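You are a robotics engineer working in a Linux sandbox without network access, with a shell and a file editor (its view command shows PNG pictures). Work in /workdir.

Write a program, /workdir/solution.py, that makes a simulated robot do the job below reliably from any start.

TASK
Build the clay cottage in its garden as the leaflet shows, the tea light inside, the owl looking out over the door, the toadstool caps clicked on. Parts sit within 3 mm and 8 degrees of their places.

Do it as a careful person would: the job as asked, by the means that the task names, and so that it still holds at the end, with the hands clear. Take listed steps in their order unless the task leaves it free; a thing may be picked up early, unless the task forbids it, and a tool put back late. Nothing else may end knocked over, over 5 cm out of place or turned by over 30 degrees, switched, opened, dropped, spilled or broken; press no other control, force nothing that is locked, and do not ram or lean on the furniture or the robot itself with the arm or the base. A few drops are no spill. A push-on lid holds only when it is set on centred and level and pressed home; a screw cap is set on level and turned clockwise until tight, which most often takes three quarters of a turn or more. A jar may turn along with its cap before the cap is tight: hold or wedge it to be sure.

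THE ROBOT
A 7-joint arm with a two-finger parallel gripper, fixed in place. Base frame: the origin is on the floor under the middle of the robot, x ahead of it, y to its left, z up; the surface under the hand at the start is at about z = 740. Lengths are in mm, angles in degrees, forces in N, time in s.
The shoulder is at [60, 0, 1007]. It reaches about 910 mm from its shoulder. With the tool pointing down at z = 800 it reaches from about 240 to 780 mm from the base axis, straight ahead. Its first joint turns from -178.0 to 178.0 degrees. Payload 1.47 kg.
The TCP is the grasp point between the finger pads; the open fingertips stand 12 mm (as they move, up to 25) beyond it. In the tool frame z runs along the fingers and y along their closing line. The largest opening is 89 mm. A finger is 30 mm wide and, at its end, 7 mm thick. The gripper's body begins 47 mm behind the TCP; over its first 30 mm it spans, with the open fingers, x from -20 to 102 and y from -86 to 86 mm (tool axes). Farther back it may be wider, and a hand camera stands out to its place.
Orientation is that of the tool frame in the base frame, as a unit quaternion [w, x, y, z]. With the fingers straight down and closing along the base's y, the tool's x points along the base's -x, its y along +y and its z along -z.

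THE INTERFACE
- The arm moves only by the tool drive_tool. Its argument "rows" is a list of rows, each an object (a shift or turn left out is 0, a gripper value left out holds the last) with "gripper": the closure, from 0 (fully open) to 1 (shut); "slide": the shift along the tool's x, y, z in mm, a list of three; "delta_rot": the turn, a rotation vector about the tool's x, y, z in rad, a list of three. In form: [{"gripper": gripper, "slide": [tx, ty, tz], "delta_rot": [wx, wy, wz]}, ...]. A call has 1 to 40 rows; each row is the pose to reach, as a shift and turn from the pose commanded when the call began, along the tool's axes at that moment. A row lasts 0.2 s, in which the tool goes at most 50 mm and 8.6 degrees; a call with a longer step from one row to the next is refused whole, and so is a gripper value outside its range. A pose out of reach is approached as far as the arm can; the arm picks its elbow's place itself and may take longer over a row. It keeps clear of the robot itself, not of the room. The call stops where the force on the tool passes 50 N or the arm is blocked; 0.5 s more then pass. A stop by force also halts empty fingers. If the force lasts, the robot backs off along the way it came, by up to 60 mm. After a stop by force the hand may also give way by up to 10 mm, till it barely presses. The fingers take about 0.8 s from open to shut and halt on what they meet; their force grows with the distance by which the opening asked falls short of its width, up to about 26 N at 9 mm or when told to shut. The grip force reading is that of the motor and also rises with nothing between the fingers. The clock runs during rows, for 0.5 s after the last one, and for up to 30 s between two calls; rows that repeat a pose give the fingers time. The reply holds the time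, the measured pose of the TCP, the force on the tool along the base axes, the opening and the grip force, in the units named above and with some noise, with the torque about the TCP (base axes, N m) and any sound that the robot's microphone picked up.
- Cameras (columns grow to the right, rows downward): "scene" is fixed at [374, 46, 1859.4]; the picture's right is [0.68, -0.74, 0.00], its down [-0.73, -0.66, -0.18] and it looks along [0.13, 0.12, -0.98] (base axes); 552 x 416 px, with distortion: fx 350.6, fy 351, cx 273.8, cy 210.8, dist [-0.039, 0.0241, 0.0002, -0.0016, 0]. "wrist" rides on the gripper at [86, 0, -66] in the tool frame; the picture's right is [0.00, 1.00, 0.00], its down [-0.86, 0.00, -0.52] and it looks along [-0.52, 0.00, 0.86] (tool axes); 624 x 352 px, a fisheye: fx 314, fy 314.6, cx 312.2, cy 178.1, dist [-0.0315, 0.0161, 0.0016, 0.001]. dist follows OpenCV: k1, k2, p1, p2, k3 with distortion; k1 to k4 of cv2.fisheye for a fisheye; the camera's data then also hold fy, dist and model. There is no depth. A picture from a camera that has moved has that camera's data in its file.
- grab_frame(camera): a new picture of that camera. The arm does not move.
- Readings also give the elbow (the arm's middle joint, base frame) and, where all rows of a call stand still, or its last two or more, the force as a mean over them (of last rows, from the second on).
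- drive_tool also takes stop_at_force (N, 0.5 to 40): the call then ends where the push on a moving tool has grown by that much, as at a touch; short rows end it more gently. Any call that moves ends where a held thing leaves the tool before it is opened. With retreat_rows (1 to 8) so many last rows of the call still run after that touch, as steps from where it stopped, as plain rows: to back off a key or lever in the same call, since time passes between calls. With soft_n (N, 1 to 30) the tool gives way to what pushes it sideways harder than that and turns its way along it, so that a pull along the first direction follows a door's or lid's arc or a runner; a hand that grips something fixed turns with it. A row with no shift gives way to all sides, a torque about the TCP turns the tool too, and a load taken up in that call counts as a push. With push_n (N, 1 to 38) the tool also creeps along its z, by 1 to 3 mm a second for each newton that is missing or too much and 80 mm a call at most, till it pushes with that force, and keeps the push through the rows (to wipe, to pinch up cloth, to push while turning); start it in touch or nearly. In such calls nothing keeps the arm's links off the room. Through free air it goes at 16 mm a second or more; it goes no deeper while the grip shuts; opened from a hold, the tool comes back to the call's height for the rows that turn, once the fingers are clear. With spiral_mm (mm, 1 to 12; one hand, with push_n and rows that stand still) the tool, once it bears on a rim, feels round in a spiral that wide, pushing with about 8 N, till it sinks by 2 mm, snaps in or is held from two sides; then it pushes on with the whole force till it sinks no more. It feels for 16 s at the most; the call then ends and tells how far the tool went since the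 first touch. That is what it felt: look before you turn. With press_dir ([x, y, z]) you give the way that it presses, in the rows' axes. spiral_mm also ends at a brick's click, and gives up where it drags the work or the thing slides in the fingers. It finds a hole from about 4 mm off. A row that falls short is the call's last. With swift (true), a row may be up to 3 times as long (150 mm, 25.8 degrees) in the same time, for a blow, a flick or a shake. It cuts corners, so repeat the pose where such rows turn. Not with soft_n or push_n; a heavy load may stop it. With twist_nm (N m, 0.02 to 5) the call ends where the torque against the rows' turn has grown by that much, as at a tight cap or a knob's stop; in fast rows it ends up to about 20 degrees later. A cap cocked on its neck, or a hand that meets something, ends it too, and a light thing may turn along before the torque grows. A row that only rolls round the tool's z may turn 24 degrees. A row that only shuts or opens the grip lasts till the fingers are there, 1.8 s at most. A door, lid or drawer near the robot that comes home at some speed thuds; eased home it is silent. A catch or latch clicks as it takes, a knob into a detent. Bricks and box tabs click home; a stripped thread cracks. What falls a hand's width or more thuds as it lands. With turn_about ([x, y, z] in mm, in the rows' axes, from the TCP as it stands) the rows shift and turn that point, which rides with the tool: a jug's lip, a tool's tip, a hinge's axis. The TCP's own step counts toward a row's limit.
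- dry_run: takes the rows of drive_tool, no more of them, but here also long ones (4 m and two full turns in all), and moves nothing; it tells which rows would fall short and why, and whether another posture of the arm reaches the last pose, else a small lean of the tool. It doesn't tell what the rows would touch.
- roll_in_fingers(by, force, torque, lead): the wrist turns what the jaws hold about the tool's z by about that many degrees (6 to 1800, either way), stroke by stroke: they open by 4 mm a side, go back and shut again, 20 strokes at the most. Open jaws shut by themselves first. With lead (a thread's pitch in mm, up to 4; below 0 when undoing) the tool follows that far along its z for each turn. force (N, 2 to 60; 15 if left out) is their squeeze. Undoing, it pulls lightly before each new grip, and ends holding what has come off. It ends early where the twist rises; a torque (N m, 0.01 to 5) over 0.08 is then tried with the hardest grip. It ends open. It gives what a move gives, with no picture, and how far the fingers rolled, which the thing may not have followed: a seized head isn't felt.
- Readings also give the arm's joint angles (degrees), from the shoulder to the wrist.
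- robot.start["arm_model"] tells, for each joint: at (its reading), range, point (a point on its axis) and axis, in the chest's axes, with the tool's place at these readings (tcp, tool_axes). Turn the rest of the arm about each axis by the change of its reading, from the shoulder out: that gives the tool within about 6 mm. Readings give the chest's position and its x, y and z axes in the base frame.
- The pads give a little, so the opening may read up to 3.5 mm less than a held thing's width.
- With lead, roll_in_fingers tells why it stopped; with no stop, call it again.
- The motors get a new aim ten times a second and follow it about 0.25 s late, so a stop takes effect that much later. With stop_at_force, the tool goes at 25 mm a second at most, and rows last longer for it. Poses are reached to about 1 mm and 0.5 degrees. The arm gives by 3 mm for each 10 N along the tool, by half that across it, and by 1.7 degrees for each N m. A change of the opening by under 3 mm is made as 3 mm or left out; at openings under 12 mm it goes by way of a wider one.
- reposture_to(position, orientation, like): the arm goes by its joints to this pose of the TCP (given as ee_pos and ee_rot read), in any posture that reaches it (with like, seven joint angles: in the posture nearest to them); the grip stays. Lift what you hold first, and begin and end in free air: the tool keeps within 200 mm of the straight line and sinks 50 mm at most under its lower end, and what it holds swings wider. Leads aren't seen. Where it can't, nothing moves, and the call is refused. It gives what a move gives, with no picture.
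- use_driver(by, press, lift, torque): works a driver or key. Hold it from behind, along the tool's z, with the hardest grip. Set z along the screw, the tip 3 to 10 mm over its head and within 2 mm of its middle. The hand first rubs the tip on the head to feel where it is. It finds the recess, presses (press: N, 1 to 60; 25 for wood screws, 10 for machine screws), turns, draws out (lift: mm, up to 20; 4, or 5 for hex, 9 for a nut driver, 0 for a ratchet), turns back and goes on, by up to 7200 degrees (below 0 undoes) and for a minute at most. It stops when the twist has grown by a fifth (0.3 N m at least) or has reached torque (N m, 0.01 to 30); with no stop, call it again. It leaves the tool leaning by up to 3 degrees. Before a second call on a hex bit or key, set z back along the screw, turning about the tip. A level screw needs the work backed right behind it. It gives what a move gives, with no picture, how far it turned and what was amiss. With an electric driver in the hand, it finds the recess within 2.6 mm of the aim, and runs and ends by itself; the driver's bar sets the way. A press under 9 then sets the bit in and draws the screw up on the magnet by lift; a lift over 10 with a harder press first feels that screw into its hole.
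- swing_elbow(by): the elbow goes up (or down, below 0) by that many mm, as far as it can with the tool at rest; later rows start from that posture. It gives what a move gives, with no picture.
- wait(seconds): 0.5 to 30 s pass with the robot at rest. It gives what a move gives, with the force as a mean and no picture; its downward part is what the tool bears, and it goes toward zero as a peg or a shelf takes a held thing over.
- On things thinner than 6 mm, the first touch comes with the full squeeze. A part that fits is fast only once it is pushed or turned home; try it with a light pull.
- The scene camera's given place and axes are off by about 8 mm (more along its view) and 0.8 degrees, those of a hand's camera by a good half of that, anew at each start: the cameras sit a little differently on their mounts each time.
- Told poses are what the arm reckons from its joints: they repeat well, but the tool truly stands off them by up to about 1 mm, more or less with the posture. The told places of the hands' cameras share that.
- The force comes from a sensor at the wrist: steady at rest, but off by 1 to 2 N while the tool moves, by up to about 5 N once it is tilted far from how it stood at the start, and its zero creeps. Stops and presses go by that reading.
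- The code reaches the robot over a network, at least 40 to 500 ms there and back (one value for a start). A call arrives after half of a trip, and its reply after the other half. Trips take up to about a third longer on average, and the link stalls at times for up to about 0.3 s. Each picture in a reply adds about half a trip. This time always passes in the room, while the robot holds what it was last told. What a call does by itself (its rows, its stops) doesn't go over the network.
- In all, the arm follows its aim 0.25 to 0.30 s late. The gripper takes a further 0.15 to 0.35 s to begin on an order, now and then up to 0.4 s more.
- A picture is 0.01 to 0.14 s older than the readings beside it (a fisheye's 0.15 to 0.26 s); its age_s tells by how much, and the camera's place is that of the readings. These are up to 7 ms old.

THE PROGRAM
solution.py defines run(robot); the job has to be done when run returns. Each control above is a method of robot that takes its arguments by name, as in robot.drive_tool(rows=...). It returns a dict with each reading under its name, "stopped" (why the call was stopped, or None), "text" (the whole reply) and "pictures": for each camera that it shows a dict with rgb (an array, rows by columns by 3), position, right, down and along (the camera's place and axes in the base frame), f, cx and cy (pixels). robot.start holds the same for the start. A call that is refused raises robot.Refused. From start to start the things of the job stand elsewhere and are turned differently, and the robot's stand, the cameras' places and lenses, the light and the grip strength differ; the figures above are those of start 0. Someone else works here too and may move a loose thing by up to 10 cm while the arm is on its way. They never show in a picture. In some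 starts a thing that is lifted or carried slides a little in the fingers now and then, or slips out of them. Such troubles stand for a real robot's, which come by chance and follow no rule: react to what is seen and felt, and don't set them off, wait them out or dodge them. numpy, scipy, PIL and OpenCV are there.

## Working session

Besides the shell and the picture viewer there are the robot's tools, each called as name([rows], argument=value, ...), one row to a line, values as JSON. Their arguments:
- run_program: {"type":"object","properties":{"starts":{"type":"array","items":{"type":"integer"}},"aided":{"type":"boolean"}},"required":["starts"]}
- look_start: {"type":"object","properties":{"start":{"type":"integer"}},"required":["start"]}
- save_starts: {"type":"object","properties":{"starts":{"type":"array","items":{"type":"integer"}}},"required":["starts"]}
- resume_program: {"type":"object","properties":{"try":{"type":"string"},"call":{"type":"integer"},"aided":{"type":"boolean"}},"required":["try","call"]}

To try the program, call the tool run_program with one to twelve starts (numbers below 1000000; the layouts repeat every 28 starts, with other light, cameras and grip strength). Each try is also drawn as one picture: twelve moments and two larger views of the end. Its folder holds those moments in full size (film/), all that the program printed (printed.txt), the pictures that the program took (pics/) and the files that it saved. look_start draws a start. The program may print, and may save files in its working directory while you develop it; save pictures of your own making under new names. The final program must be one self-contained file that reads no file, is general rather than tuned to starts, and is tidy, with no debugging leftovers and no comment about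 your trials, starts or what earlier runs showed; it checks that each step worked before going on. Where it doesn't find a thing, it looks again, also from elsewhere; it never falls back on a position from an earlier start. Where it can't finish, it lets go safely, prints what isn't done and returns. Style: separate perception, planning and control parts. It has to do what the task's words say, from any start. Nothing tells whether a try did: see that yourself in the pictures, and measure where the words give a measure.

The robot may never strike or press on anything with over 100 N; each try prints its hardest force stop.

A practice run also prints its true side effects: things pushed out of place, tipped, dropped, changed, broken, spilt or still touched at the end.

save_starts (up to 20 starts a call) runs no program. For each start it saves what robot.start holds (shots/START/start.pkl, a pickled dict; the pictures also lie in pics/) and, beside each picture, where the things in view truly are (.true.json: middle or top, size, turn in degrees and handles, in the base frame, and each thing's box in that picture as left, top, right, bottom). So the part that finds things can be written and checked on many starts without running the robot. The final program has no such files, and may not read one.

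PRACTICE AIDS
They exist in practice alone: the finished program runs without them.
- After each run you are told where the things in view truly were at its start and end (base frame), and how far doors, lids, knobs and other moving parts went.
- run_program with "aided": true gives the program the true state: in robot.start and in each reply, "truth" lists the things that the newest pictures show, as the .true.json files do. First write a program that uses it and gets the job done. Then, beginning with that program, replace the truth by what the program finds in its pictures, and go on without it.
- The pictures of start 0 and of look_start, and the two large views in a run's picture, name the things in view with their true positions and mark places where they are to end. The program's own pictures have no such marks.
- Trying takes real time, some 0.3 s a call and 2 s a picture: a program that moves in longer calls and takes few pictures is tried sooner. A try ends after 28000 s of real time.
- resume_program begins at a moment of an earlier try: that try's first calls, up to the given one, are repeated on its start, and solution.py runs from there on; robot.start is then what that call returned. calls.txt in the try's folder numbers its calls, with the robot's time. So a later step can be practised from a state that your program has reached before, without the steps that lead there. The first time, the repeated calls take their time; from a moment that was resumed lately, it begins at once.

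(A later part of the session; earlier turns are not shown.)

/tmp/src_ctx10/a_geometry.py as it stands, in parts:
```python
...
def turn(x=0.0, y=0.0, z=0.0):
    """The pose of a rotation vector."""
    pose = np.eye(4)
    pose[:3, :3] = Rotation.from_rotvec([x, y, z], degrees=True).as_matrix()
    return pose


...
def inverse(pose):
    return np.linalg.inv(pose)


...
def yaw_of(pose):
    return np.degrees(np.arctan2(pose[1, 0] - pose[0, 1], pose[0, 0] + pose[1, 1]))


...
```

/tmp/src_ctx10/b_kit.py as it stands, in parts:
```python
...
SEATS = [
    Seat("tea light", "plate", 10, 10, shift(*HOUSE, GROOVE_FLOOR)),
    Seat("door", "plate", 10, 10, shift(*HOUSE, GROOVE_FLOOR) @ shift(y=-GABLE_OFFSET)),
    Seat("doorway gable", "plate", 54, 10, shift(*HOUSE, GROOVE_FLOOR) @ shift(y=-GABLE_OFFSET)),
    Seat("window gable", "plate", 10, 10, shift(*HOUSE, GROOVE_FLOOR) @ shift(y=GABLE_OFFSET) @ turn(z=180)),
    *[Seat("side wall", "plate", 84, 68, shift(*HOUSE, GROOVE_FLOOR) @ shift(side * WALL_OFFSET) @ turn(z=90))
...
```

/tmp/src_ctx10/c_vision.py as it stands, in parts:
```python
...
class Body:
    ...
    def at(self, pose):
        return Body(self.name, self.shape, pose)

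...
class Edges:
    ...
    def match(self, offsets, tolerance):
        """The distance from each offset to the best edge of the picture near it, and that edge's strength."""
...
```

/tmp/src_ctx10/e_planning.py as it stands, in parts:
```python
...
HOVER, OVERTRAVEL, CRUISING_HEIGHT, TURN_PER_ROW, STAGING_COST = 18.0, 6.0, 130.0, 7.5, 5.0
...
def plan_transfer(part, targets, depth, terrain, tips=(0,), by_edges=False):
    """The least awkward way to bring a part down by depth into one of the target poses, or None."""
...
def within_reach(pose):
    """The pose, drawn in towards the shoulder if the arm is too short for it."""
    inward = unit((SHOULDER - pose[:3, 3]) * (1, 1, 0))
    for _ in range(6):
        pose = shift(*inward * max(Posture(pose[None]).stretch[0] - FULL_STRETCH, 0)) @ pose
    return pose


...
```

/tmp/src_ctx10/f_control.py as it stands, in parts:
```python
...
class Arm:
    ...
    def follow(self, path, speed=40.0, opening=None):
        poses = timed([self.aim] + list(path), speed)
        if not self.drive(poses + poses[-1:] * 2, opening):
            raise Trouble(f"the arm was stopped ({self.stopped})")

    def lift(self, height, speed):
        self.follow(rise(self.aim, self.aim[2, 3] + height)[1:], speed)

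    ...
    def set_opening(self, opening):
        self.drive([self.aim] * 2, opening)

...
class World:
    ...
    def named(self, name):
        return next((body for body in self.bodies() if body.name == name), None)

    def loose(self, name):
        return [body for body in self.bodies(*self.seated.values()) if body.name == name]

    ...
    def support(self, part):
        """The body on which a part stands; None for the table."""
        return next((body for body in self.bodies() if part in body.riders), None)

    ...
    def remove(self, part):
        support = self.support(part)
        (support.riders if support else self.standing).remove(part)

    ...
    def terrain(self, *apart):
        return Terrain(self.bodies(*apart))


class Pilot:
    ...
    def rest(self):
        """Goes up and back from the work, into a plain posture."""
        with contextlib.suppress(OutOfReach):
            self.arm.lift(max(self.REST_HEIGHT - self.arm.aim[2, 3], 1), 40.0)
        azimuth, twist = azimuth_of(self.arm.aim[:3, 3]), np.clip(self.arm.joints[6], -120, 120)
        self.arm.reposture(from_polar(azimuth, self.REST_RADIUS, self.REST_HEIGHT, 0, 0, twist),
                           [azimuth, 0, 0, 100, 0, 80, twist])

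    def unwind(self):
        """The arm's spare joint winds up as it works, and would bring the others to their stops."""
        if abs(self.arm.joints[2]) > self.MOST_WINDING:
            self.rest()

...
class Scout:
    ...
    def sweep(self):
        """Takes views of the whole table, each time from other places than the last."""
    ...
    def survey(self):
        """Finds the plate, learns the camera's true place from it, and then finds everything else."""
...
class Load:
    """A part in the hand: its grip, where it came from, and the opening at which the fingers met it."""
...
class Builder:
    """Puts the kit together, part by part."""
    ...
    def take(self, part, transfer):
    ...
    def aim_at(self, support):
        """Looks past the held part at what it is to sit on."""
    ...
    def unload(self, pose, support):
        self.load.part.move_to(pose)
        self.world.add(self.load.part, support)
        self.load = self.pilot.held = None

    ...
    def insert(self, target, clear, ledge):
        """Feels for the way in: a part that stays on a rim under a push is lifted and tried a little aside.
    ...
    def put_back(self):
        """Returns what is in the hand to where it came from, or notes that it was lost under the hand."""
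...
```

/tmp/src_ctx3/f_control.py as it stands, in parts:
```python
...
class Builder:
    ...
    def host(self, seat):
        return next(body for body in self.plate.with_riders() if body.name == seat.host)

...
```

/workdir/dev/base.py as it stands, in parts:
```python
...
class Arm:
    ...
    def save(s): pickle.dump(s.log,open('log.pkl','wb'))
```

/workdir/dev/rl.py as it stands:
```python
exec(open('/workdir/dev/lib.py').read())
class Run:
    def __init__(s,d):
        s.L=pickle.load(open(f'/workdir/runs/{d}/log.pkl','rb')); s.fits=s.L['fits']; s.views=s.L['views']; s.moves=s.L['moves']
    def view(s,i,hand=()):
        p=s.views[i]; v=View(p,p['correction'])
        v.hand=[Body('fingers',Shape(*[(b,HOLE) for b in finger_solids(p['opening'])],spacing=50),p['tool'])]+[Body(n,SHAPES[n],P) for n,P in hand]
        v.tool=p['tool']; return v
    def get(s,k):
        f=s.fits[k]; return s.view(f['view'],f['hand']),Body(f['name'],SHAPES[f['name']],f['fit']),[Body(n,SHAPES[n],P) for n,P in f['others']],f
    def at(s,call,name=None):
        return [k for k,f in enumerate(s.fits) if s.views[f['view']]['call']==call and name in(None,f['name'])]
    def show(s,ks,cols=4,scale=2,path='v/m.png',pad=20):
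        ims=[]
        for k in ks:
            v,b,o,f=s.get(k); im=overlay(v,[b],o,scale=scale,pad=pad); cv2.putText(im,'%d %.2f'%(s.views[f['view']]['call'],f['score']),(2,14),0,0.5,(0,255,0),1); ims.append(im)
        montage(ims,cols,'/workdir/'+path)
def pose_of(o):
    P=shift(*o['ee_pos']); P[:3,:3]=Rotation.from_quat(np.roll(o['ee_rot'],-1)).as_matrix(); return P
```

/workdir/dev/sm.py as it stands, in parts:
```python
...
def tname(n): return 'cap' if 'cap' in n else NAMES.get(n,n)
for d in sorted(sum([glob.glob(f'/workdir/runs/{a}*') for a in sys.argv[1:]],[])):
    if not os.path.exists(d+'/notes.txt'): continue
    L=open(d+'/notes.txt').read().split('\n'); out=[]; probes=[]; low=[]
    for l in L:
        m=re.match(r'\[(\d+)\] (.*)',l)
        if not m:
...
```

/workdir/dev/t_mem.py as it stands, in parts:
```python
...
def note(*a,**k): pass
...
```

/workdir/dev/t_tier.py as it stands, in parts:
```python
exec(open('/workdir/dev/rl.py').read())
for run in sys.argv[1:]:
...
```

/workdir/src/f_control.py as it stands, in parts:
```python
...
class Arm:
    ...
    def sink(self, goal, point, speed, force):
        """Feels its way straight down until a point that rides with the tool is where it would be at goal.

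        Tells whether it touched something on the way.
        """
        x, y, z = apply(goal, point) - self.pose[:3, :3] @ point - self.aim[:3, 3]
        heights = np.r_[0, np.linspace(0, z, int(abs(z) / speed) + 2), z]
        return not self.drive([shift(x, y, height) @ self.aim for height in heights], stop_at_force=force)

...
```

```bash
cd /workdir && sed -n 1,75p runs/058_start178/notes.txt | cut -c1-170 | sed -n 18,75p; cat > solution.py <<'E'
import pickle
def run(robot):
    o=robot.grab_frame(camera="wrist")
    for t in o['truth']:
        if any(k in t['name'] for k in ('door','plate')): print({k:v for k,v in t.items() if k in('name','centre','yaw','tilt')})
    o2=robot.wait(seconds=0.5); print(o2['ee_pos'],o2['ee_rot'],o2['opening'])
    pickle.dump((o,o2),open('o.pkl','wb'))
E
```

```text
[52] gripped 36.5 37 [ 0.01 -0.08 -0.51 -0.22  0.06  0.18]
[57]   fit plate [-0.22  0.18  0.12  0.   -0.    0.08] 0.93 1126
[57] probe [0. 0. 0.]
[59] lower 3.0 [-0.03 -0.31 -0.3   0.   -0.06 -0.22] 
[64]   fit plate [-0.22 -0.34 -0.1  -0.   -0.    0.01] 0.91 1281
[64]   fit tea light [ 0.49 -0.44  0.    0.    0.   -0.  ] 0.88 127
[64] == door 1.3 w 13 lean 0 tip 0  [1.3]
[68]   fit rack [ 0.49  0.81  0.01  0.   -0.    0.12] 0.49 425
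[68]   fit door [-0.22 -0.15 -0.    0.   -0.    0.  ] 0.88 129
[72]   fit door [ 0.21 -0.25  0.01 -0.    0.    0.04] 0.79 112
[74] gripped 12.9 13 [ 0.11 -0.06 -0.26  0.04 -0.01 -0.05]
[79]   fit plate [ 0.87  0.31  0.09  0.   -0.   -0.12] 0.95 595
[79] probe [0. 0. 0.]
[81] lower 3.0 [-1.03 -0.33  3.21 -0.12  0.36  0.14] 
[82] lower 9.0 [-0.77 -0.18  0.01 -0.01  0.01  0.05] 
[87]   fit plate [-0.16  0.09  0.02  0.   -0.    0.04] 0.95 1108
[87]   fit door [ 0.03 -0.35  0.    0.    0.    0.07] 0.91 97
[87] == doorway gable 0.3 w 9 lean 0 tip 0  [0.3]
[90]   fit rack [ 0.2  -0.4   0.01 -0.    0.   -0.09] 0.64 369
[90]   fit doorway gable [-0.37 -0.09 -0.    0.   -0.   -0.  ] 0.79 333
[93]   fit doorway gable [-0.09  0.48 -0.03 -0.01  0.   -0.07] 0.72 161
[95] gripped 9.1 9 [-0.07  0.52  0.34  0.21 -0.02  0.11]
[100]   fit plate [-0.16 -0.02 -0.02  0.    0.   -0.01] 0.97 644
[100] probe [0. 0. 0.]
[103] lower 3.0 [-0.05 -0.42 10.13  0.06 -0.07 -0.15] 
[104] lower 9.0 [-1.06 -0.45  9.33 -0.1  -0.05 -0.15] 
[106] lower 3.0 [-0.38  0.38 10.33  0.03  0.34 -0.15] 
[106] gauge 0.3 
[106] probe [0.  0.4 0. ]
[108] lower 3.0 [-0.55 -0.77  9.83 -0.17  0.05 -0.15] 
[109] lower 9.0 [-0.5  -0.56  9.63 -0.29 -0.18 -0.15] 
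[109] probe [0.2  0.2  0.25]
[111] lower 3.0 [-0.49 -0.32  9.93 -0.13  0.37  0.17] 
[112] lower 9.0 [-0.43  0.35  9.83  0.01  0.18  0.01] 
[112] probe [0.6 0.  0. ]
[114] lower 3.0 [-0.76  0.35  9.73  0.1   0.25  0.26] 
[115] lower 9.0 [-0.74 -0.21  9.63  0.01  0.18  0.26] 
[115] probe [ 0.4   0.6  -0.25]
[117] lower 3.0 [ 0.2  -0.52 10.03 -0.03 -0.14  0.1 ] 
[118] lower 9.0 [ 0.03 -0.36  9.93 -0.03 -0.14  0.1 ] 
[118] probe [-0.6   0.4  -0.25]
[120] lower 3.0 [-0.12  0.17  8.33 -0.03 -0.14  0.1 ] 
[121] lower 9.0 [-0.04 -0.21  0.03 -0.01  0.02  0.1 ] 
[126]   fit plate [ 0.53  0.08 -0.01  0.   -0.   -0.02] 0.94 673
[126]   fit doorway gable [ 0.22  0.1   0.   -0.    0.   -0.07] 0.87 164
[126] == window gable 0.4 w 9 lean 0 tip 0  [0.4]
[129]   fit rack [-0.49  0.04  0.01 -0.   -0.   -0.03] 0.66 382
[129]   fit window gable [-0.29 -0.15 -0.    0.   -0.    0.  ] 0.81 291
[132]   fit window gable [ 0.26  0.1   0.05 -0.    0.   -0.05] 0.76 160
[134] gripped 8.7 9 [ 0.29  0.35 -0.42 -0.21 -0.24  0.08]
[139]   fit plate [-0.16 -0.47 -0.08  0.   -0.   -0.01] 0.91 717
[139] probe [0. 0. 0.]
[141] lower 3.0 [-0.16  0.38  4.15  0.15  0.04  0.14] 
[142] lower 9.0 [-0.    0.61  4.15  0.06 -0.03  0.21] 
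[144] lower 3.0 [ 0.2  -0.01 13.85  0.22 -0.05  0.14] 
[144] gauge 3.9 APPLIED
[144] probe [0. 0. 0.]
[146] lower 3.0 [-0.22  0.38  4.05  0.22 -0.05  0.21] 
```

resume_program(try="057_start178", call=94, aided=true)

```text
start 178: the program ran to its end; ended at 267 s after 2 calls; force stops 0; side effects: ct front gable is still touched; picture: runs/059_start178/film.png
truly, at the start (base frame, mm): garden plate middle [577.0, 63.0, 780.0], turned 106.0 degrees; electric tea light middle [466.0, -306.0, 758.0], turned -15.0 degrees; cottage door middle [460.0, 323.0, 773.0], turned -96.0 degrees; doorway gable middle [618.0, 306.0, 802.0], turned -96.0 degrees; cottage side wall middle [512.0, 317.0, 782.0], turned -96.0 degrees; window gable middle [670.0, 300.0, 802.0], turned -96.0 degrees; cottage side wall middle [564.0, 312.0, 782.0], turned -96.0 degrees; cottage roof middle [628.0, -240.0, 783.0], turned -51.0 degrees; chimney middle [475.0, -231.0, 759.0], turned 132.0 degrees; chimney pot middle [481.0, -386.0, 748.0], turned -167.0 degrees; little owl middle [469.0, -137.0, 759.0], turned -36.0 degrees; large fir tier middle [340.0, 139.0, 750.0], turned 18.0 degrees; medium fir tier middle [372.0, 531.0, 750.0], turned -122.0 degrees; small fir tier middle [719.0, 395.0, 757.0], turned 171.0 degrees; picket fence middle [462.0, -476.0, 759.0], turned 5.0 degrees; picket fence middle [332.0, -200.0, 759.0], turned 53.0 degrees
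truly, at the end (base frame, mm): garden plate middle [577.0, 64.0, 780.0], turned 106.0 degrees; electric tea light middle [566.0, 16.0, 762.0], turned 18.0 degrees; cottage door middle [606.0, 29.0, 771.0], turned 106.0 degrees; doorway gable middle [602.0, 29.0, 872.0], turned 107.0 degrees; cottage side wall middle [512.0, 317.0, 782.0], turned -96.0 degrees; window gable middle [670.0, 300.0, 802.0], turned -96.0 degrees; cottage side wall middle [564.0, 312.0, 782.0], turned -96.0 degrees; cottage roof middle [628.0, -240.0, 783.0], turned -51.0 degrees; chimney middle [475.0, -231.0, 759.0], turned 132.0 degrees; chimney pot middle [481.0, -386.0, 748.0], turned -167.0 degrees; little owl middle [469.0, -137.0, 759.0], turned -36.0 degrees; large fir tier middle [340.0, 139.0, 750.0], turned 18.0 degrees; medium fir tier middle [372.0, 531.0, 750.0], turned -122.0 degrees; small fir tier middle [719.0, 395.0, 757.0], turned 171.0 degrees; picket fence middle [462.0, -476.0, 759.0], turned 5.0 degrees; picket fence middle [332.0, -200.0, 759.0], turned 53.0 degrees
{'name': 'garden plate', 'centre': [577.0, 64.0, 780.0], 'yaw': 106.0, 'tilt': 0}
{'name': 'cottage door', 'centre': [606.0, 29.0, 771.0], 'yaw': 106.0, 'tilt': 0}
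{'name': 'doorway gable', 'centre': [602.0, 29.0, 872.0], 'yaw': 107.0, 'tilt': 0}
[605.1, 28.5, 927.9] [-0.001, 0.802, -0.597, 0.0] 8.7
```

```bash
cd /workdir && sed -n 96,112p runs/058_start178/calls.txt | tr '\n' ';'; echo; sed -n 131,200p runs/057_start178/calls.txt | awk '{printf "%s:%s%s ", $1,$2,($4=="drive_tool"?"":"("$4")")}'; python3 - <<'E'
from PIL import Image, ImageDraw
ids=[118,216,231,233,250,254,257,264,302]
W=Image.new('RGB',(624*3,352*3))
for k,i in enumerate(ids):
    im=Image.open(f'/workdir/runs/057_start178/pics/{i:03d}_wrist.png'); ImageDraw.Draw(im).text((5,5),str(i),fill='yellow'); W.paste(im,(624*(k%3),352*(k//3)))
W.save('/workdir/v/m178.png')
E
```

```text
96 266.1 s drive_tool;97 268.7 s drive_tool;98 275.0 s drive_tool;99 277.3 s drive_tool;100 277.7 s grab_frame;101 279.4 s drive_tool;102 288.3 s drive_tool;103 294.7 s drive_tool;104 297.7 s drive_tool;105 300.8 s drive_tool;106 305.5 s drive_tool;107 308.4 s drive_tool;108 313.2 s drive_tool;109 315.9 s drive_tool;110 318.2 s drive_tool;111 320.7 s drive_tool;112 323.5 s drive_tool;
131:377.8 132:380.6 133:383.6 134:385.9 135:388.8 136:391.7 137:394.0 138:396.8 139:399.5 140:401.8 141:404.5 142:407.5 143:409.8 144:412.6 145:415.5 146:417.8 147:419.9 148:423.1 149:425.4 150:427.9 151:430.9 152:433.2 153:436.1 154:438.8 155:441.1 156:443.9 157:446.8 158:449.1 159:451.6 160:454.5 161:456.8 162:459.6 163:462.5 164:464.8 165:467.6 166:470.2 167:472.5 168:475.3 169:478.0 170:480.3 171:483.2 172:485.9 173:488.2 174:491.0 175:494.0 176:495.3 177:498.1 178:504.4 179:507.0 180:507.3(grab_frame) 181:509.1 182:515.2 183:518.0 184:520.9 185:523.5 186:526.0 187:530.1 188:531.8 189:534.5 190:537.6 191:540.0(reposture_to) 192:541.8 193:546.1 194:546.5(grab_frame) 195:550.2 196:550.6(grab_frame) 197:554.3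 198:554.7(grab_frame) 199:558.5 200:558.8(grab_frame) 
```

View /workdir/v/m178.png

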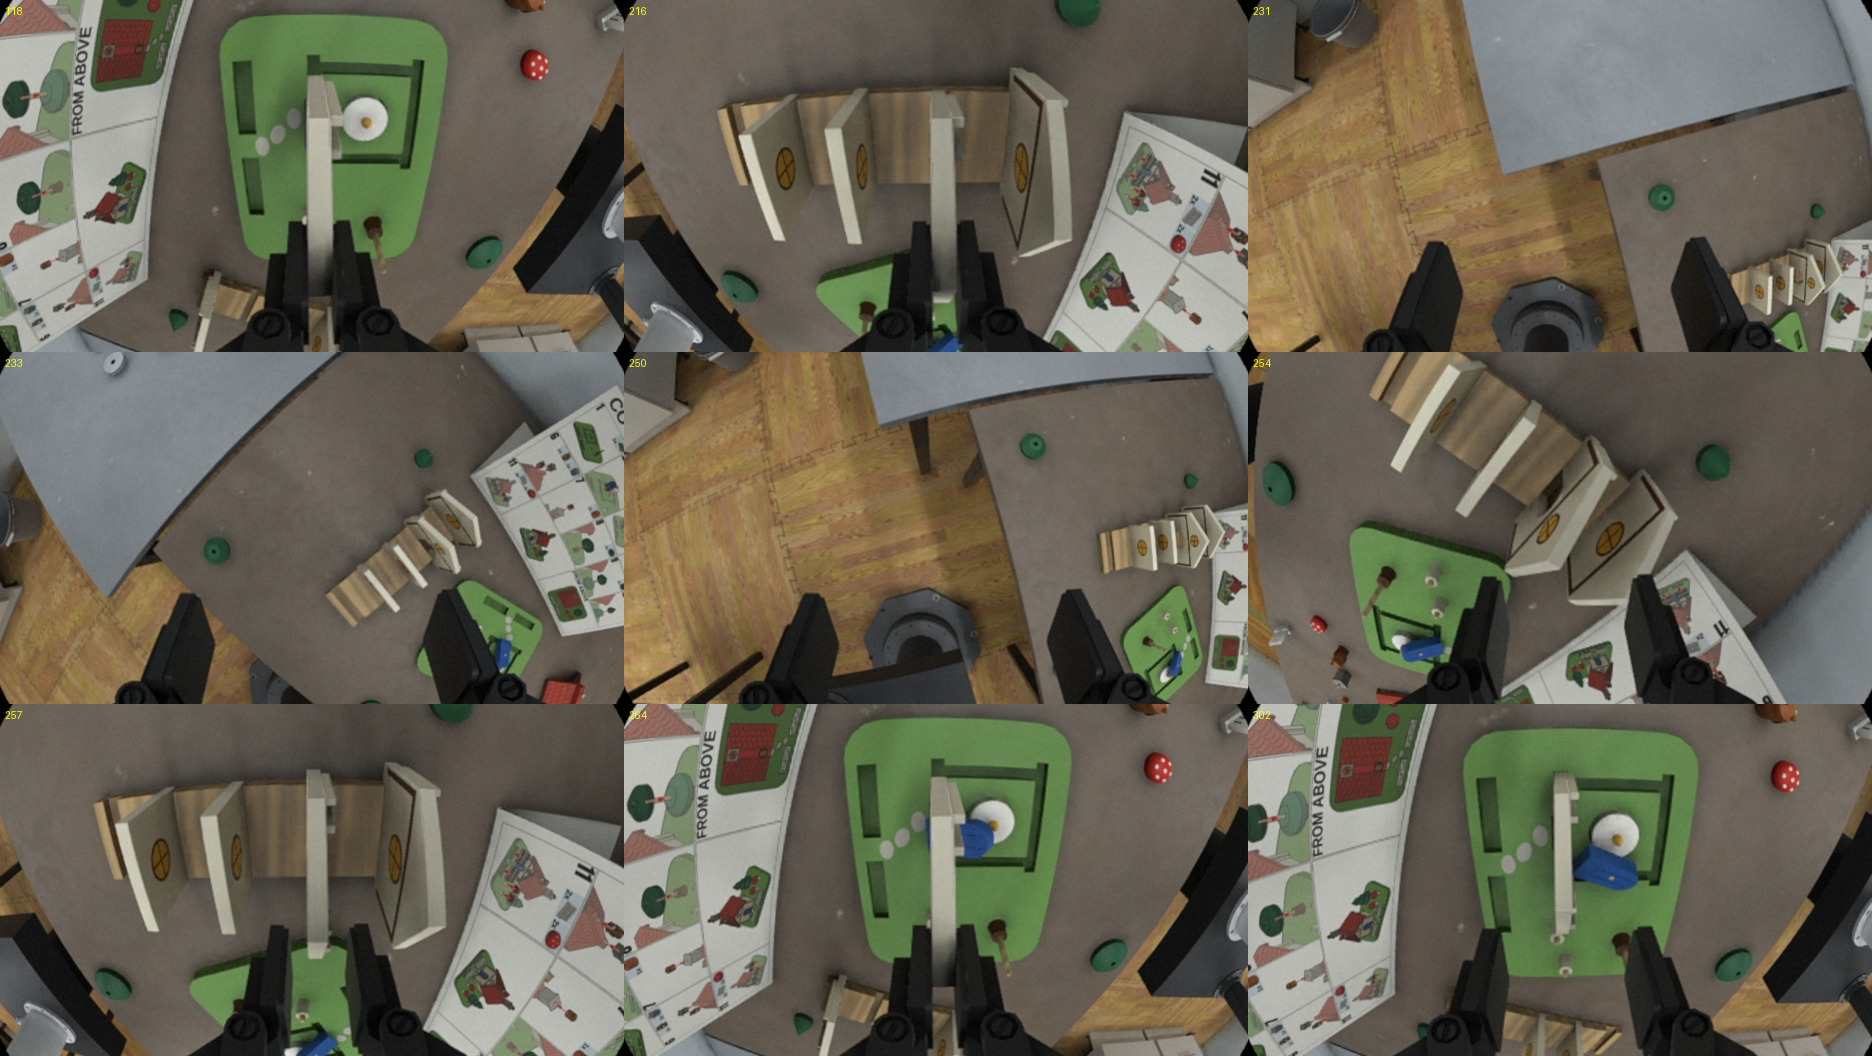

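```bash
cd /workdir && cat > dev/j_ins.py <<'E'
def job(b):
    seat=[s for s in SEATS if s.name=='doorway gable'][0]
    part=b.world.loose('doorway gable')[0]; host=b.world.named('plate'); target=host.pose@seat.pose
    tr=plan_transfer(part,[target],seat.depth,b.world.terrain(part),(0,))
    sup=b.world.support(part); b.world.remove(part)
    b.pilot.held=part.at(inverse(tr.grip.tool)); b.load=Load(part,tr.grip,sup,part.pose,b.arm.opening)
    lw=Builder.lower
    def lower(self,t,f):
        h=lw(self,t,f)
        if f>5:
            o=self.camera.robot.grab_frame(camera="wrist"); w=self.camera.robot.wait(seconds=0.5)
            note('    T',[(t['name'][:9],t['centre'],t.get('tilt'),t['yaw']) for t in o['truth'] if 'door' in t['name']], w['force'], w['torque'])
        return h
    Builder.lower=lower
    b.PROBES=10
    b.aim_at(host); target=host.pose@seat.pose; note('target',target[:3,3],yaw_of(target))
    b.insert(target,seat.depth+HOVER,seat.ledge)
E
python3 dev/restore.py 058_start178 93 dev/j_ins.py
```

```text
(no output)
```

resume_program(try="057_start178", call=94, aided=true)

```text
start 178: the program ran to its end; ended at 381 s after 55 calls; force stops 0; side effects: ct front gable is still touched; picture: runs/060_start178/film.png
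truly, at the start (base frame, mm): garden plate middle [577.0, 63.0, 780.0], turned 106.0 degrees; electric tea light middle [466.0, -306.0, 758.0], turned -15.0 degrees; cottage door middle [460.0, 323.0, 773.0], turned -96.0 degrees; doorway gable middle [618.0, 306.0, 802.0], turned -96.0 degrees; cottage side wall middle [512.0, 317.0, 782.0], turned -96.0 degrees; window gable middle [670.0, 300.0, 802.0], turned -96.0 degrees; cottage side wall middle [564.0, 312.0, 782.0], turned -96.0 degrees; cottage roof middle [628.0, -240.0, 783.0], turned -51.0 degrees; chimney middle [475.0, -231.0, 759.0], turned 132.0 degrees; chimney pot middle [481.0, -386.0, 748.0], turned -167.0 degrees; little owl middle [469.0, -137.0, 759.0], turned -36.0 degrees; large fir tier middle [340.0, 139.0, 750.0], turned 18.0 degrees; medium fir tier middle [372.0, 531.0, 750.0], turned -122.0 degrees; small fir tier middle [719.0, 395.0, 757.0], turned 171.0 degrees; picket fence middle [462.0, -476.0, 759.0], turned 5.0 degrees; picket fence middle [332.0, -200.0, 759.0], turned 53.0 degrees
truly, at the end (base frame, mm): garden plate middle [577.0, 64.0, 780.0], turned 106.0 degrees; electric tea light middle [566.0, 16.0, 762.0], turned 18.0 degrees; cottage door middle [624.0, 39.0, 763.0], turned 103.0 degrees; doorway gable middle [600.0, 30.0, 822.0], turned 106.0 degrees; cottage side wall middle [512.0, 317.0, 782.0], turned -96.0 degrees; window gable middle [670.0, 300.0, 802.0], turned -96.0 degrees; cottage side wall middle [564.0, 312.0, 782.0], turned -96.0 degrees; cottage roof middle [628.0, -240.0, 783.0], turned -51.0 degrees; chimney middle [475.0, -231.0, 759.0], turned 132.0 degrees; chimney pot middle [481.0, -386.0, 748.0], turned -167.0 degrees; little owl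 middle [469.0, -137.0, 759.0], turned -36.0 degrees; large fir tier middle [340.0, 139.0, 750.0], turned 18.0 degrees; medium fir tier middle [372.0, 531.0, 750.0], turned -122.0 degrees; small fir tier middle [719.0, 395.0, 757.0], turned 171.0 degrees; picket fence middle [462.0, -476.0, 759.0], turned 5.0 degrees; picket fence middle [332.0, -200.0, 759.0], turned 53.0 degrees
JOB TROUBLE it does not go in
```

```bash
cd /workdir && cat runs/060_start178/notes.txt | cut -c1-220
```

```text
[1]   fit plate [-0.24  0.01 -0.02  0.    0.   -0.04] 0.95 636
[1] target [605.01  28.78 744.09] 106.38041680616564
[1] probe [0. 0. 0.]
[4] lower 3.0 [ 0.1  -0.43  9.79 -0.13 -0.22 -0.12] 
[5] lower 9.0 [-1.85 -0.63  8.89 -0.1  -0.06 -0.12] 
[7]     T [('cottage d', [606.0, 29.0, 771.0], 1, 106.0), ('doorway g', [603.0, 28.0, 809.0], 1, 106.0)] [1.8, -1.9, 0.4] [-0.18, -0.11, 0.01]
[9] lower 3.0 [ 0.29 -0.23 22.19 -0.01  0.01 -0.21] 
[9] gauge 12.2 APPLIED
[9] probe [0. 0. 0.]
[11] lower 3.0 [ 0.32 -0.21 22.69  0.06 -0.08 -0.21] 
[12] lower 9.0 [ 0.08 -1.38 22.59 -0.17  0.03 -0.21] 
[14]     T [('cottage d', [625.0, 38.0, 761.0], 89, 102.0), ('doorway g', [603.0, 30.0, 823.0], 1, 106.0)] [0.5, 0.0, -0.1] [0.0, 0.03, -0.01]
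[14] probe [0.  0.4 0. ]
[16] lower 3.0 [ 0.46 -0.13 22.69  0.06 -0.08 -0.21] 
[17] lower 9.0 [ 0.6  -0.69 22.59  0.06 -0.08 -0.21] 
[19]     T [('cottage d', [625.0, 39.0, 761.0], 87, 103.0), ('doorway g', [602.0, 30.0, 823.0], 1, 106.0)] [0.0, 0.3, 0.3] [-0.01, -0.03, -0.01]
[19] probe [-0.2  -0.4   0.25]
[21] lower 3.0 [ 0.69 -0.28 22.59  0.06 -0.08 -0.46] 
[22] lower 9.0 [-0.29 -0.4  22.59  0.06 -0.08 -0.46] 
[24]     T [('cottage d', [626.0, 39.0, 761.0], 90, 103.0), ('doorway g', [603.0, 30.0, 823.0], 1, 106.0)] [0.5, -0.4, 0.6] [0.07, 0.07, -0.01]
[24] probe [-0.6  0.2  0. ]
[26] lower 3.0 [-0.14 -0.1  22.69  0.06 -0.08 -0.21] 
[27] lower 9.0 [-0.03 -0.44 22.69  0.06 -0.08 -0.12] 
[29]     T [('cottage d', [625.0, 39.0, 761.0], 88, 103.0), ('doorway g', [602.0, 29.0, 823.0], 1, 106.0)] [0.5, 0.1, 0.3] [0.03, 0.07, -0.02]
[29] probe [0.2 0.  0.5]
[31] lower 3.0 [ 0.41 -0.54 22.49 -0.04 -0.15 -0.21] 
[32] lower 9.0 [ 0.47  0.01 22.4   0.17 -0.43 -0.05] 
[34]     T [('cottage d', [625.0, 39.0, 761.0], 90, 103.0), ('doorway g', [602.0, 30.0, 822.0], 2, 107.0)] [0.2, 0.5, 0.0] [0.01, 0.03, -0.03]
[34] probe [0.   0.8  0.25]
[36] lower 3.0 [ 0.18  0.47 22.69  0.01  0.17  0.2 ] 
[37] lower 9.0 [ 0.63  0.05 22.39  0.06 -0.08  0.29] 
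[39]     T [('cottage d', [625.0, 39.0, 761.0], 87, 103.0), ('doorway g', [601.0, 30.0, 822.0], 2, 107.0)] [0.0, -0.2, 0.6] [0.05, 0.05, 0.0]
[39] probe [-0.4 -0.6  0. ]
[41] lower 3.0 [-0.07 -0.52 22.59  0.06 -0.08  0.04] 
[42] lower 9.0 [ 0.19 -0.1  22.49  0.12 -0.18  0.04] 
[44]     T [('cottage d', [625.0, 39.0, 761.0], 89, 103.0), ('doorway g', [603.0, 29.0, 823.0], 2, 106.0)] [0.0, 0.0, 0.3] [0.1, 0.01, -0.01]
[44] probe [-0.4  0.   0.5]
[46] lower 3.0 [-0.25 -0.11 22.69  0.22 -0.11  0.04] 
[47] lower 9.0 [ 0.16 -0.13 22.59  0.22 -0.11  0.04] 
[49]     T [('cottage d', [625.0, 39.0, 761.0], 88, 103.0), ('doorway g', [602.0, 29.0, 822.0], 2, 107.0)] [0.0, 0.1, 0.2] [0.02, 0.0, -0.02]
[49] probe [ 0.    0.8  -0.25]
[51] lower 3.0 [-0.19  0.21 22.79 -0.24  0.12 -0.28] 
[52] lower 9.0 [ 0.51  1.18 22.29  0.31 -0.04 -0.12] 
[54]     T [('cottage d', [624.0, 39.0, 763.0], 82, 103.0), ('doorway g', [600.0, 30.0, 822.0], 2, 106.0)] [-0.5, -0.1, 0.4] [0.02, 0.0, -0.02]
[55] cpu 1 s
```

```bash
cd /workdir && python3 dev/sm.py 050 058 2>&1 | cut -c1-230; ls -d runs/*/ | awk -F_ '{print $1}' | uniq -c | awk '$1>2' | tr '\n' ' '
```

```text
050_start165 probes 1,1,1,1,1,1,1,1,1,1,1,1,1,1,1,1,1 H [-0.22 -1.02 -0.33] S -0.3 24 p26 p26  cpu 85 s
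050_start166 probes 1,1,2,1,1,1,1,1,1,1,1,1,1,1,1,1,1 H [-0.13 1.02 -0.29] S -0.1 24 p26 p26  cpu 83 s
     [41] : CLOSER fence 0.69
     [103] doorway ga: gauge 6.1 APPLIED
050_start167 probes 2,1,1,1,2,1,1,1,1,1,1,1,1,1,0,1,1,2 plate[0.48] H [-0.46 0.06 0.44] S 0.1 24 p26 p26  cpu 90 s
     [42] : CLOSER fence 0.7
     [47] : CLOSER fence 0.58
     [67] tea light : gauge 3.3 APPLIED
     [375] cap 4.1 w : TROUBLE the cap is not where it was
     [468] fence 1.4 : gauge 3.4 APPLIED
050_start168 probes   5 222.72]
Traceback (most recent call last):
  File "/workdir/dev/sm.py", line 29, in <module>
    R=Run(os.path.basename(d))
  File "<string>", line 4, in __init__
FileNotFoundError: [Errno 2] No such file or directory: '/workdir/runs/050_start168/log.pkl'
      4 runs/006       8 runs/017       8 runs/018      10 runs/019      10 runs/026       8 runs/027      10 runs/029       3 runs/031      12 runs/050      10 runs/057 
```

```bash
cd /workdir && cat > dev/q20.py <<'E'
exec(open('/workdir/dev/rl.py').read())
import re,os
want=sys.argv[1].split(',')
for d in sorted(sum([glob.glob(f'/workdir/runs/{a}*') for a in sys.argv[2:]],[])):
    if not os.path.exists(d+'/log.pkl'): continue
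    try: R=Run(os.path.basename(d))
    except Exception: continue
    M={m[0]:m for m in R.moves}; blocks=[]
    for l in open(d+'/notes.txt'):
        m=re.match(r'\[(\d+)\] (.*)',l)
        if not m: continue
        c,t=int(m[1]),m[2]
        if t.startswith('=='): blocks.append([t,[]])
        elif blocks and t.startswith('lower'):
            v=[float(x) for x in re.findall(r'-?\d+\.\d*',t.split(']')[0])]; blocks[-1][1].append((c,v[0],np.array(v[1:7])))
    for t,L in blocks:
        if not any(w in t for w in want) or 'STAGING' in t or sum(f==9 for _,f,_ in L)<2: continue
        print(os.path.basename(d),t[:45])
        f=[f for f in R.fits if f['name']=='plate' and R.views[f['view']]['call']<L[0][0]][-1]['fit']
        Rz=(f@turn(z=180 if 'window' in t else 90 if 'wall' in t else 0))[:3,:3]
        for c,F,v in L:
            o=M[c][3]; b=[M[k][3] for k in range(c-1,c-4,-1) if k in M and 'stop_at_force' not in M[k][2]][0]
            if F==9: print('      F',v[[0,1,2,4]].round(1),'f',((np.array(o['force'])-b['force'])@Rz).round(1),'t',((np.array(o['torque'])-b['torque'])@Rz).round(2))
            else: print('  g',v[[0,1,2,5]].round(1),'f',((np.array(o['force'])-b['force'])@Rz).round(1),'t',((np.array(o['torque'])-b['torque'])@Rz).round(2),end='' if v[2]>2.5 and L[min(L.index((c,F,v)) if False else [x[0] for x in L].index(c)+1,len(L)-1)][1]==9 else '\n')
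        print()
E
python3 dev/q20.py gable 050 058 | cut -c1-170 | head -90
```

```text
058_start178 == doorway gable 0.3 w 9 lean 0 tip 0  [0.3]
  g [-0.  -0.4 10.1 -0.2] f [-0.3  0.9  1.5] t [-0.1  -0.09  0.01]      F [-1.1 -0.4  9.3 -0. ] f [-0.5 -0.2  1.9] t [-0.01 -0.06  0.  ]
  g [-0.4  0.4 10.3 -0.2] f [-0.5  0.2  1.4] t [0.07 0.13 0.01]
  g [-0.6 -0.8  9.8 -0.2] f [-0.1 -0.7  1.4] t [-0.07  0.    0.  ]      F [-0.5 -0.6  9.6 -0.2] f [-0.8 -1.3  0.9] t [-0.15  0.02  0.  ]
  g [-0.5 -0.3  9.9  0.2] f [-1.  -0.8  1.2] t [ 0.02 -0.08  0.  ]      F [-0.4  0.4  9.8  0.2] f [-1.  -0.   2.3] t [-0.01 -0.03  0.01]
  g [-0.8  0.4  9.7  0.3] f [0.2 0.8 2.5] t [ 0.11 -0.01  0.01]      F [-0.7 -0.2  9.6  0.2] f [0.3 0.  2.4] t [ 0.13 -0.1   0.02]
  g [ 0.2 -0.5 10.   0.1] f [ 0.5 -0.6  1.8] t [ 0.02 -0.16 -0.01]      F [ 0.  -0.4  9.9 -0.1] f [ 0.8 -0.5  2.1] t [-0.03 -0.22  0.  ]
  g [-0.1  0.2  8.3  0.1] f [-0.6 -0.7  0.2] t [-0.01  0.01  0.04]      F [-0.  -0.2  0.   0. ] f [-0.5  0.   1.8] t [-0.04 -0.04  0.02]
```

```bash
cd /workdir && sed -i "s#if not os.path.exists(d+'/notes.txt'): continue#if not os.path.exists(d+'/log.pkl'): continue#" dev/sm.py && python3 - <<'E'
import glob,re,collections
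C=collections.defaultdict(list); G=[]
for d in sorted(sum([glob.glob(f'/workdir/runs/{a}*') for a in ('019','026','027','031','050','058')],[])):
    try: L=open(d+'/notes.txt').read().split('\n')
    except: continue
    cur=None
    for l in L:
        m=re.match(r'\[(\d+)\] (.*)',l)
        if not m: continue
        t=m[2]
        if t.startswith('=='):
            cur=re.match(r'== ([a-z ]+) ',t)[1]; C[cur].append(0); hs=[]
        if t.startswith('probe'): C[cur][-1]+=1
        if t.startswith('lower'): hs.append([float(x) for x in re.findall(r'-?\d+\.\d*',t.split(']')[0])][3])
        if t.startswith('gauge'): G.append((cur,round(hs[-2],1),float(t.split()[1])))
for k,v in C.items(): print(k,sorted(collections.Counter(v).items()))
print(sorted(G))
E
```

```text
Traceback (most recent call last):
  File "<stdin>", line 14, in <module>
IndexError: list index out of range
```

```bash
cd /workdir && cat > dev/q21.py <<'E'
import glob,re,collections,sys
C=collections.defaultdict(list); G=[]
for d in sorted(sum([glob.glob(f'/workdir/runs/{a}*') for a in sys.argv[1:]],[])):
    try: L=open(d+'/notes.txt').read().split('\n')
    except: continue
    cur=None
    for l in L:
        m=re.match(r'\[(\d+)\] (.*)',l)
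        if not m: continue
        t=m[2]
        if t.startswith('=='):
            cur=re.match(r'== ([a-z ]+) ',t)[1]; C[cur].append(0); hs=[]
        if t.startswith('probe'): C[cur][-1]+=1
        if t.startswith('lower'):
            v=[float(x) for x in re.findall(r'-?\d+\.\d*',t[t.index('['):].split(']')[0])]
            if len(v)==6: hs.append(v[2])
        if t.startswith('gauge') and len(hs)>1: G.append((cur,round(hs[-2],1),float(t.split()[1])))
for k,v in C.items(): print(k,sorted(collections.Counter(v).items()))
for k in C: print(k,[g[1:] for g in sorted(G) if g[0]==k])
E
python3 dev/q21.py 026 027 031 050 058
```

```text
tea light [(0, 12), (1, 21), (2, 3)]
door [(0, 10), (1, 19), (2, 5)]
doorway gable [(0, 16), (1, 20), (2, 2), (6, 1)]
window gable [(0, 17), (1, 19), (2, 3)]
side wall [(0, 21), (1, 39), (2, 4), (7, 1), (28, 1)]
roof [(0, 12), (1, 21), (2, 1)]
owl [(0, 12), (1, 22)]
chimney [(0, 10), (1, 21), (3, 1)]
chimney pot [(0, 10), (1, 22)]
large tier [(0, 12), (1, 21), (2, 1)]
medium tier [(0, 11), (1, 21), (2, 1)]
small tier [(0, 10), (1, 22)]
cap [(0, 21), (1, 43), (4, 1)]
fence [(0, 18), (1, 39), (2, 4), (13, 1)]
tea light [(3.7, 3.3), (4.2, 4.3), (5.4, 5.2)]
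door [(2.6, 2.7), (3.5, 3.7), (3.8, 3.8), (4.1, 3.9), (4.6, 4.5)]
doorway gable [(3.2, 3.3), (6.4, 6.1), (9.3, 0.3)]
window gable [(4.2, 3.9), (7.3, 7.5), (8.5, 0.6), (8.6, 0.5), (9.7, 0.0), (11.8, 3.1)]
side wall [(3.5, 0.0), (3.5, 4.6), (3.9, 0.0), (5.2, 5.2), (5.8, 5.7), (6.1, 6.1), (8.7, 8.7), (9.6, 0.0)]
roof [(5.7, 5.1), (5.8, 4.9), (6.8, 6.3)]
owl []
chimney [(11.3, 1.8)]
chimney pot []
large tier [(3.8, 3.8)]
medium tier [(3.6, 3.5)]
small tier []
cap [(4.8, 1.0)]
fence [(3.1, 3.4), (4.3, 4.1), (4.7, 4.4), (5.3, 5.4), (12.4, 2.4)]
```

```bash
cd /workdir && sed -n 140,182p runs/057_start180/calls.txt | awk '{printf "%s:%s%s ", $1,$2,($4=="drive_tool"?"":"("$4")")}'; echo; grep -h -B3 "left the tool" runs/0[0-5]*/notes.txt | grep "gripped\|left the tool" | cut -c1-110 | head -40; python3 - <<'E'
from PIL import Image, ImageDraw
import glob
al=sorted(int(f.split('/')[-1].split('_')[0]) for f in glob.glob('/workdir/runs/057_start180/pics/*wrist.png'))
print(al)
E
```

```text
140:336.3 141:337.7 142:337.8(grab_frame) 143:339.1 144:344.6 145:353.2 146:361.8 147:364.5 148:365.8 149:368.0 150:369.7 151:371.5 152:371.5(grab_frame) 153:373.3 154:378.3 155:379.7 156:379.8(grab_frame) 157:382.8 158:384.4 159:384.5(grab_frame) 160:387.4 161:389.0 162:391.4 163:393.1 164:394.1 165:396.8 166:398.9(reposture_to) 167:400.4 168:403.8 169:403.9(grab_frame) 170:407.2 171:407.3(grab_frame) 172:410.6 173:410.6(grab_frame) 174:414.0 175:414.0(grab_frame) 176:417.3 177:417.4(grab_frame) 178:420.7 179:420.8(grab_frame) 180:423.7 181:423.7(grab_frame) 182:427.3 
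[289] gripped 42.8 44 [-0.8 -0.5  0.1] [ 0.52  0.61 -0.46 -0.06  0.1  -0.19]
[292] TROUBLE the arm was stopped (stopped in row 6: the held thing left the tool; the commanded pose is now t
[398] gripped 31.4 32 [0.6 0.  0.2] [ 0.51 -0.29  0.3   0.25 -0.    0.01]
[400] TROUBLE the arm was stopped (stopped in row 4: the held thing left the tool; the commanded pose is now t
[182] gripped 9.2 9 [ 0.05 -0.02 -0.25  0.15  0.26 -0.33]
[184] TROUBLE the arm was stopped (stopped in row 4: the held thing left the tool; the commanded pose is now t
[320] gripped 54.0 54 [-0.12  0.05 -0.06 -0.14  0.01 -0.02]
[322] TROUBLE the arm was stopped (stopped in row 5: the held thing left the tool; the commanded pose is now t
[255] gripped 54.0 54 [-0.06 -0.15 -0.32 -0.15  0.    0.11]
[256] TROUBLE the arm was stopped (stopped in row 9: the held thing left the tool; the commanded pose is now t
[258] TROUBLE the arm was stopped (stopped in row 3: the held thing left the tool; the commanded pose is now t
[112] gripped 8.8 9 [-0.29  0.1  -0.11  0.01  0.35 -0.  ]
[114] TROUBLE the arm was stopped (stopped in row 5: the held thing left the tool; the commanded pose is now t
[86] gripped 8.8 9 [ 0.29  0.07  0.09 -0.03 -0.15  0.15]
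[88] TROUBLE the arm was stopped (stopped in row 6: the held thing left the tool; the commanded pose is now th
[46] gripped 73.6 76 [-0.23  0.08 -0.31 -0.03  0.04  0.07]
[51] TROUBLE the arm was stopped (stopped in row 7: the held thing left the tool; the commanded pose is now th
[50] TROUBLE the arm was stopped (stopped in row 11: the held thing left the tool; the commanded pose is now t
[49] gripped 18.9 18.5 [-0.3   0.38  0.16 -0.11 -0.04  0.04]
[51] TROUBLE the arm was stopped (stopped in row 7: the held thing left the tool; the commanded pose is now th
[107] gripped 9.2 9 [ 0.15 -0.1   0.08 -0.09 -0.09 -0.02]
[109] TROUBLE the arm was stopped (stopped in row 4: the held thing left the tool; the commanded pose is now t
[70] gripped 44.0 44 [ 0.51  0.18 -0.13  0.17 -0.02 -0.15]
[72] TROUBLE the arm was stopped (stopped in row 6: the held thing left the tool; the commanded pose is now th
[0, 4, 6, 9, 11, 14, 16, 19, 21, 24, 26, 30, 34, 38, 42, 46, 53, 57, 66, 74, 79, 84, 93, 101, 105, 108, 116, 133, 136, 139, 147, 156, 162, 165, 173, 184, 189, 192, 203, 205, 207, 210, 212, 214, 216, 218, 220, 222, 226, 229, 231, 237, 239, 241, 243, 245, 247, 249, 252, 254, 256, 261, 263, 266, 268, 270, 272, 274, 276, 278, 280, 286, 288, 290, 292, 294, 296, 298, 300, 303, 305, 310, 312, 314, 316, 319, 321, 323, 325, 327, 329]
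```

```bash
cd /workdir && cat > dev/j_scatter.py <<'E'

def run(robot):
    b=Builder(robot); b.scout.survey(); rng=np.random.default_rng(int(abs(robot.start['ee_pos'][0])*10))
    for name in ("owl","chimney","chimney pot","fence","cap","tea light","roof"):
        for part in b.world.loose(name):
            try:
                tr=plan_transfer(part,[part.pose],0,b.world.terrain(part)); b.pilot.unwind(); b.take(part,tr)
                h=rng.uniform(40,90); b.arm.lift(h,20.)
                a=rng.uniform(15,35)*rng.choice([-1,1])
                b.arm.follow([within_reach(b.arm.aim@turn(y=a))],20.)
                b.arm.set_opening(min(88,b.arm.opening+12)); b.unload(part.pose,None); b.arm.lift(60,30.); b.arm.set_opening(88)
                o=robot.grab_frame(camera="wrist")
                T=sorted([t for t in o['truth'] if name.split()[-1] in t['name'] and ('pot' in t['name'])==('pot' in name)],key=lambda t:np.linalg.norm(np.array(t['centre'])-part.middle))
                note("DROP",name,round(h),round(a),[(np.round(np.array(t['centre'])-part.middle).tolist(),t['centre'][2],t['tilt']) for t in T[:1]])
            except Trouble as t: note("DROP",name,"TROUBLE",t); b.put_back()
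    b.pilot.rest(); b.scout.sweep()
E
cat src/*.py dev/j_scatter.py dev/hook.py > solution.py
```

```text
(no output)
```

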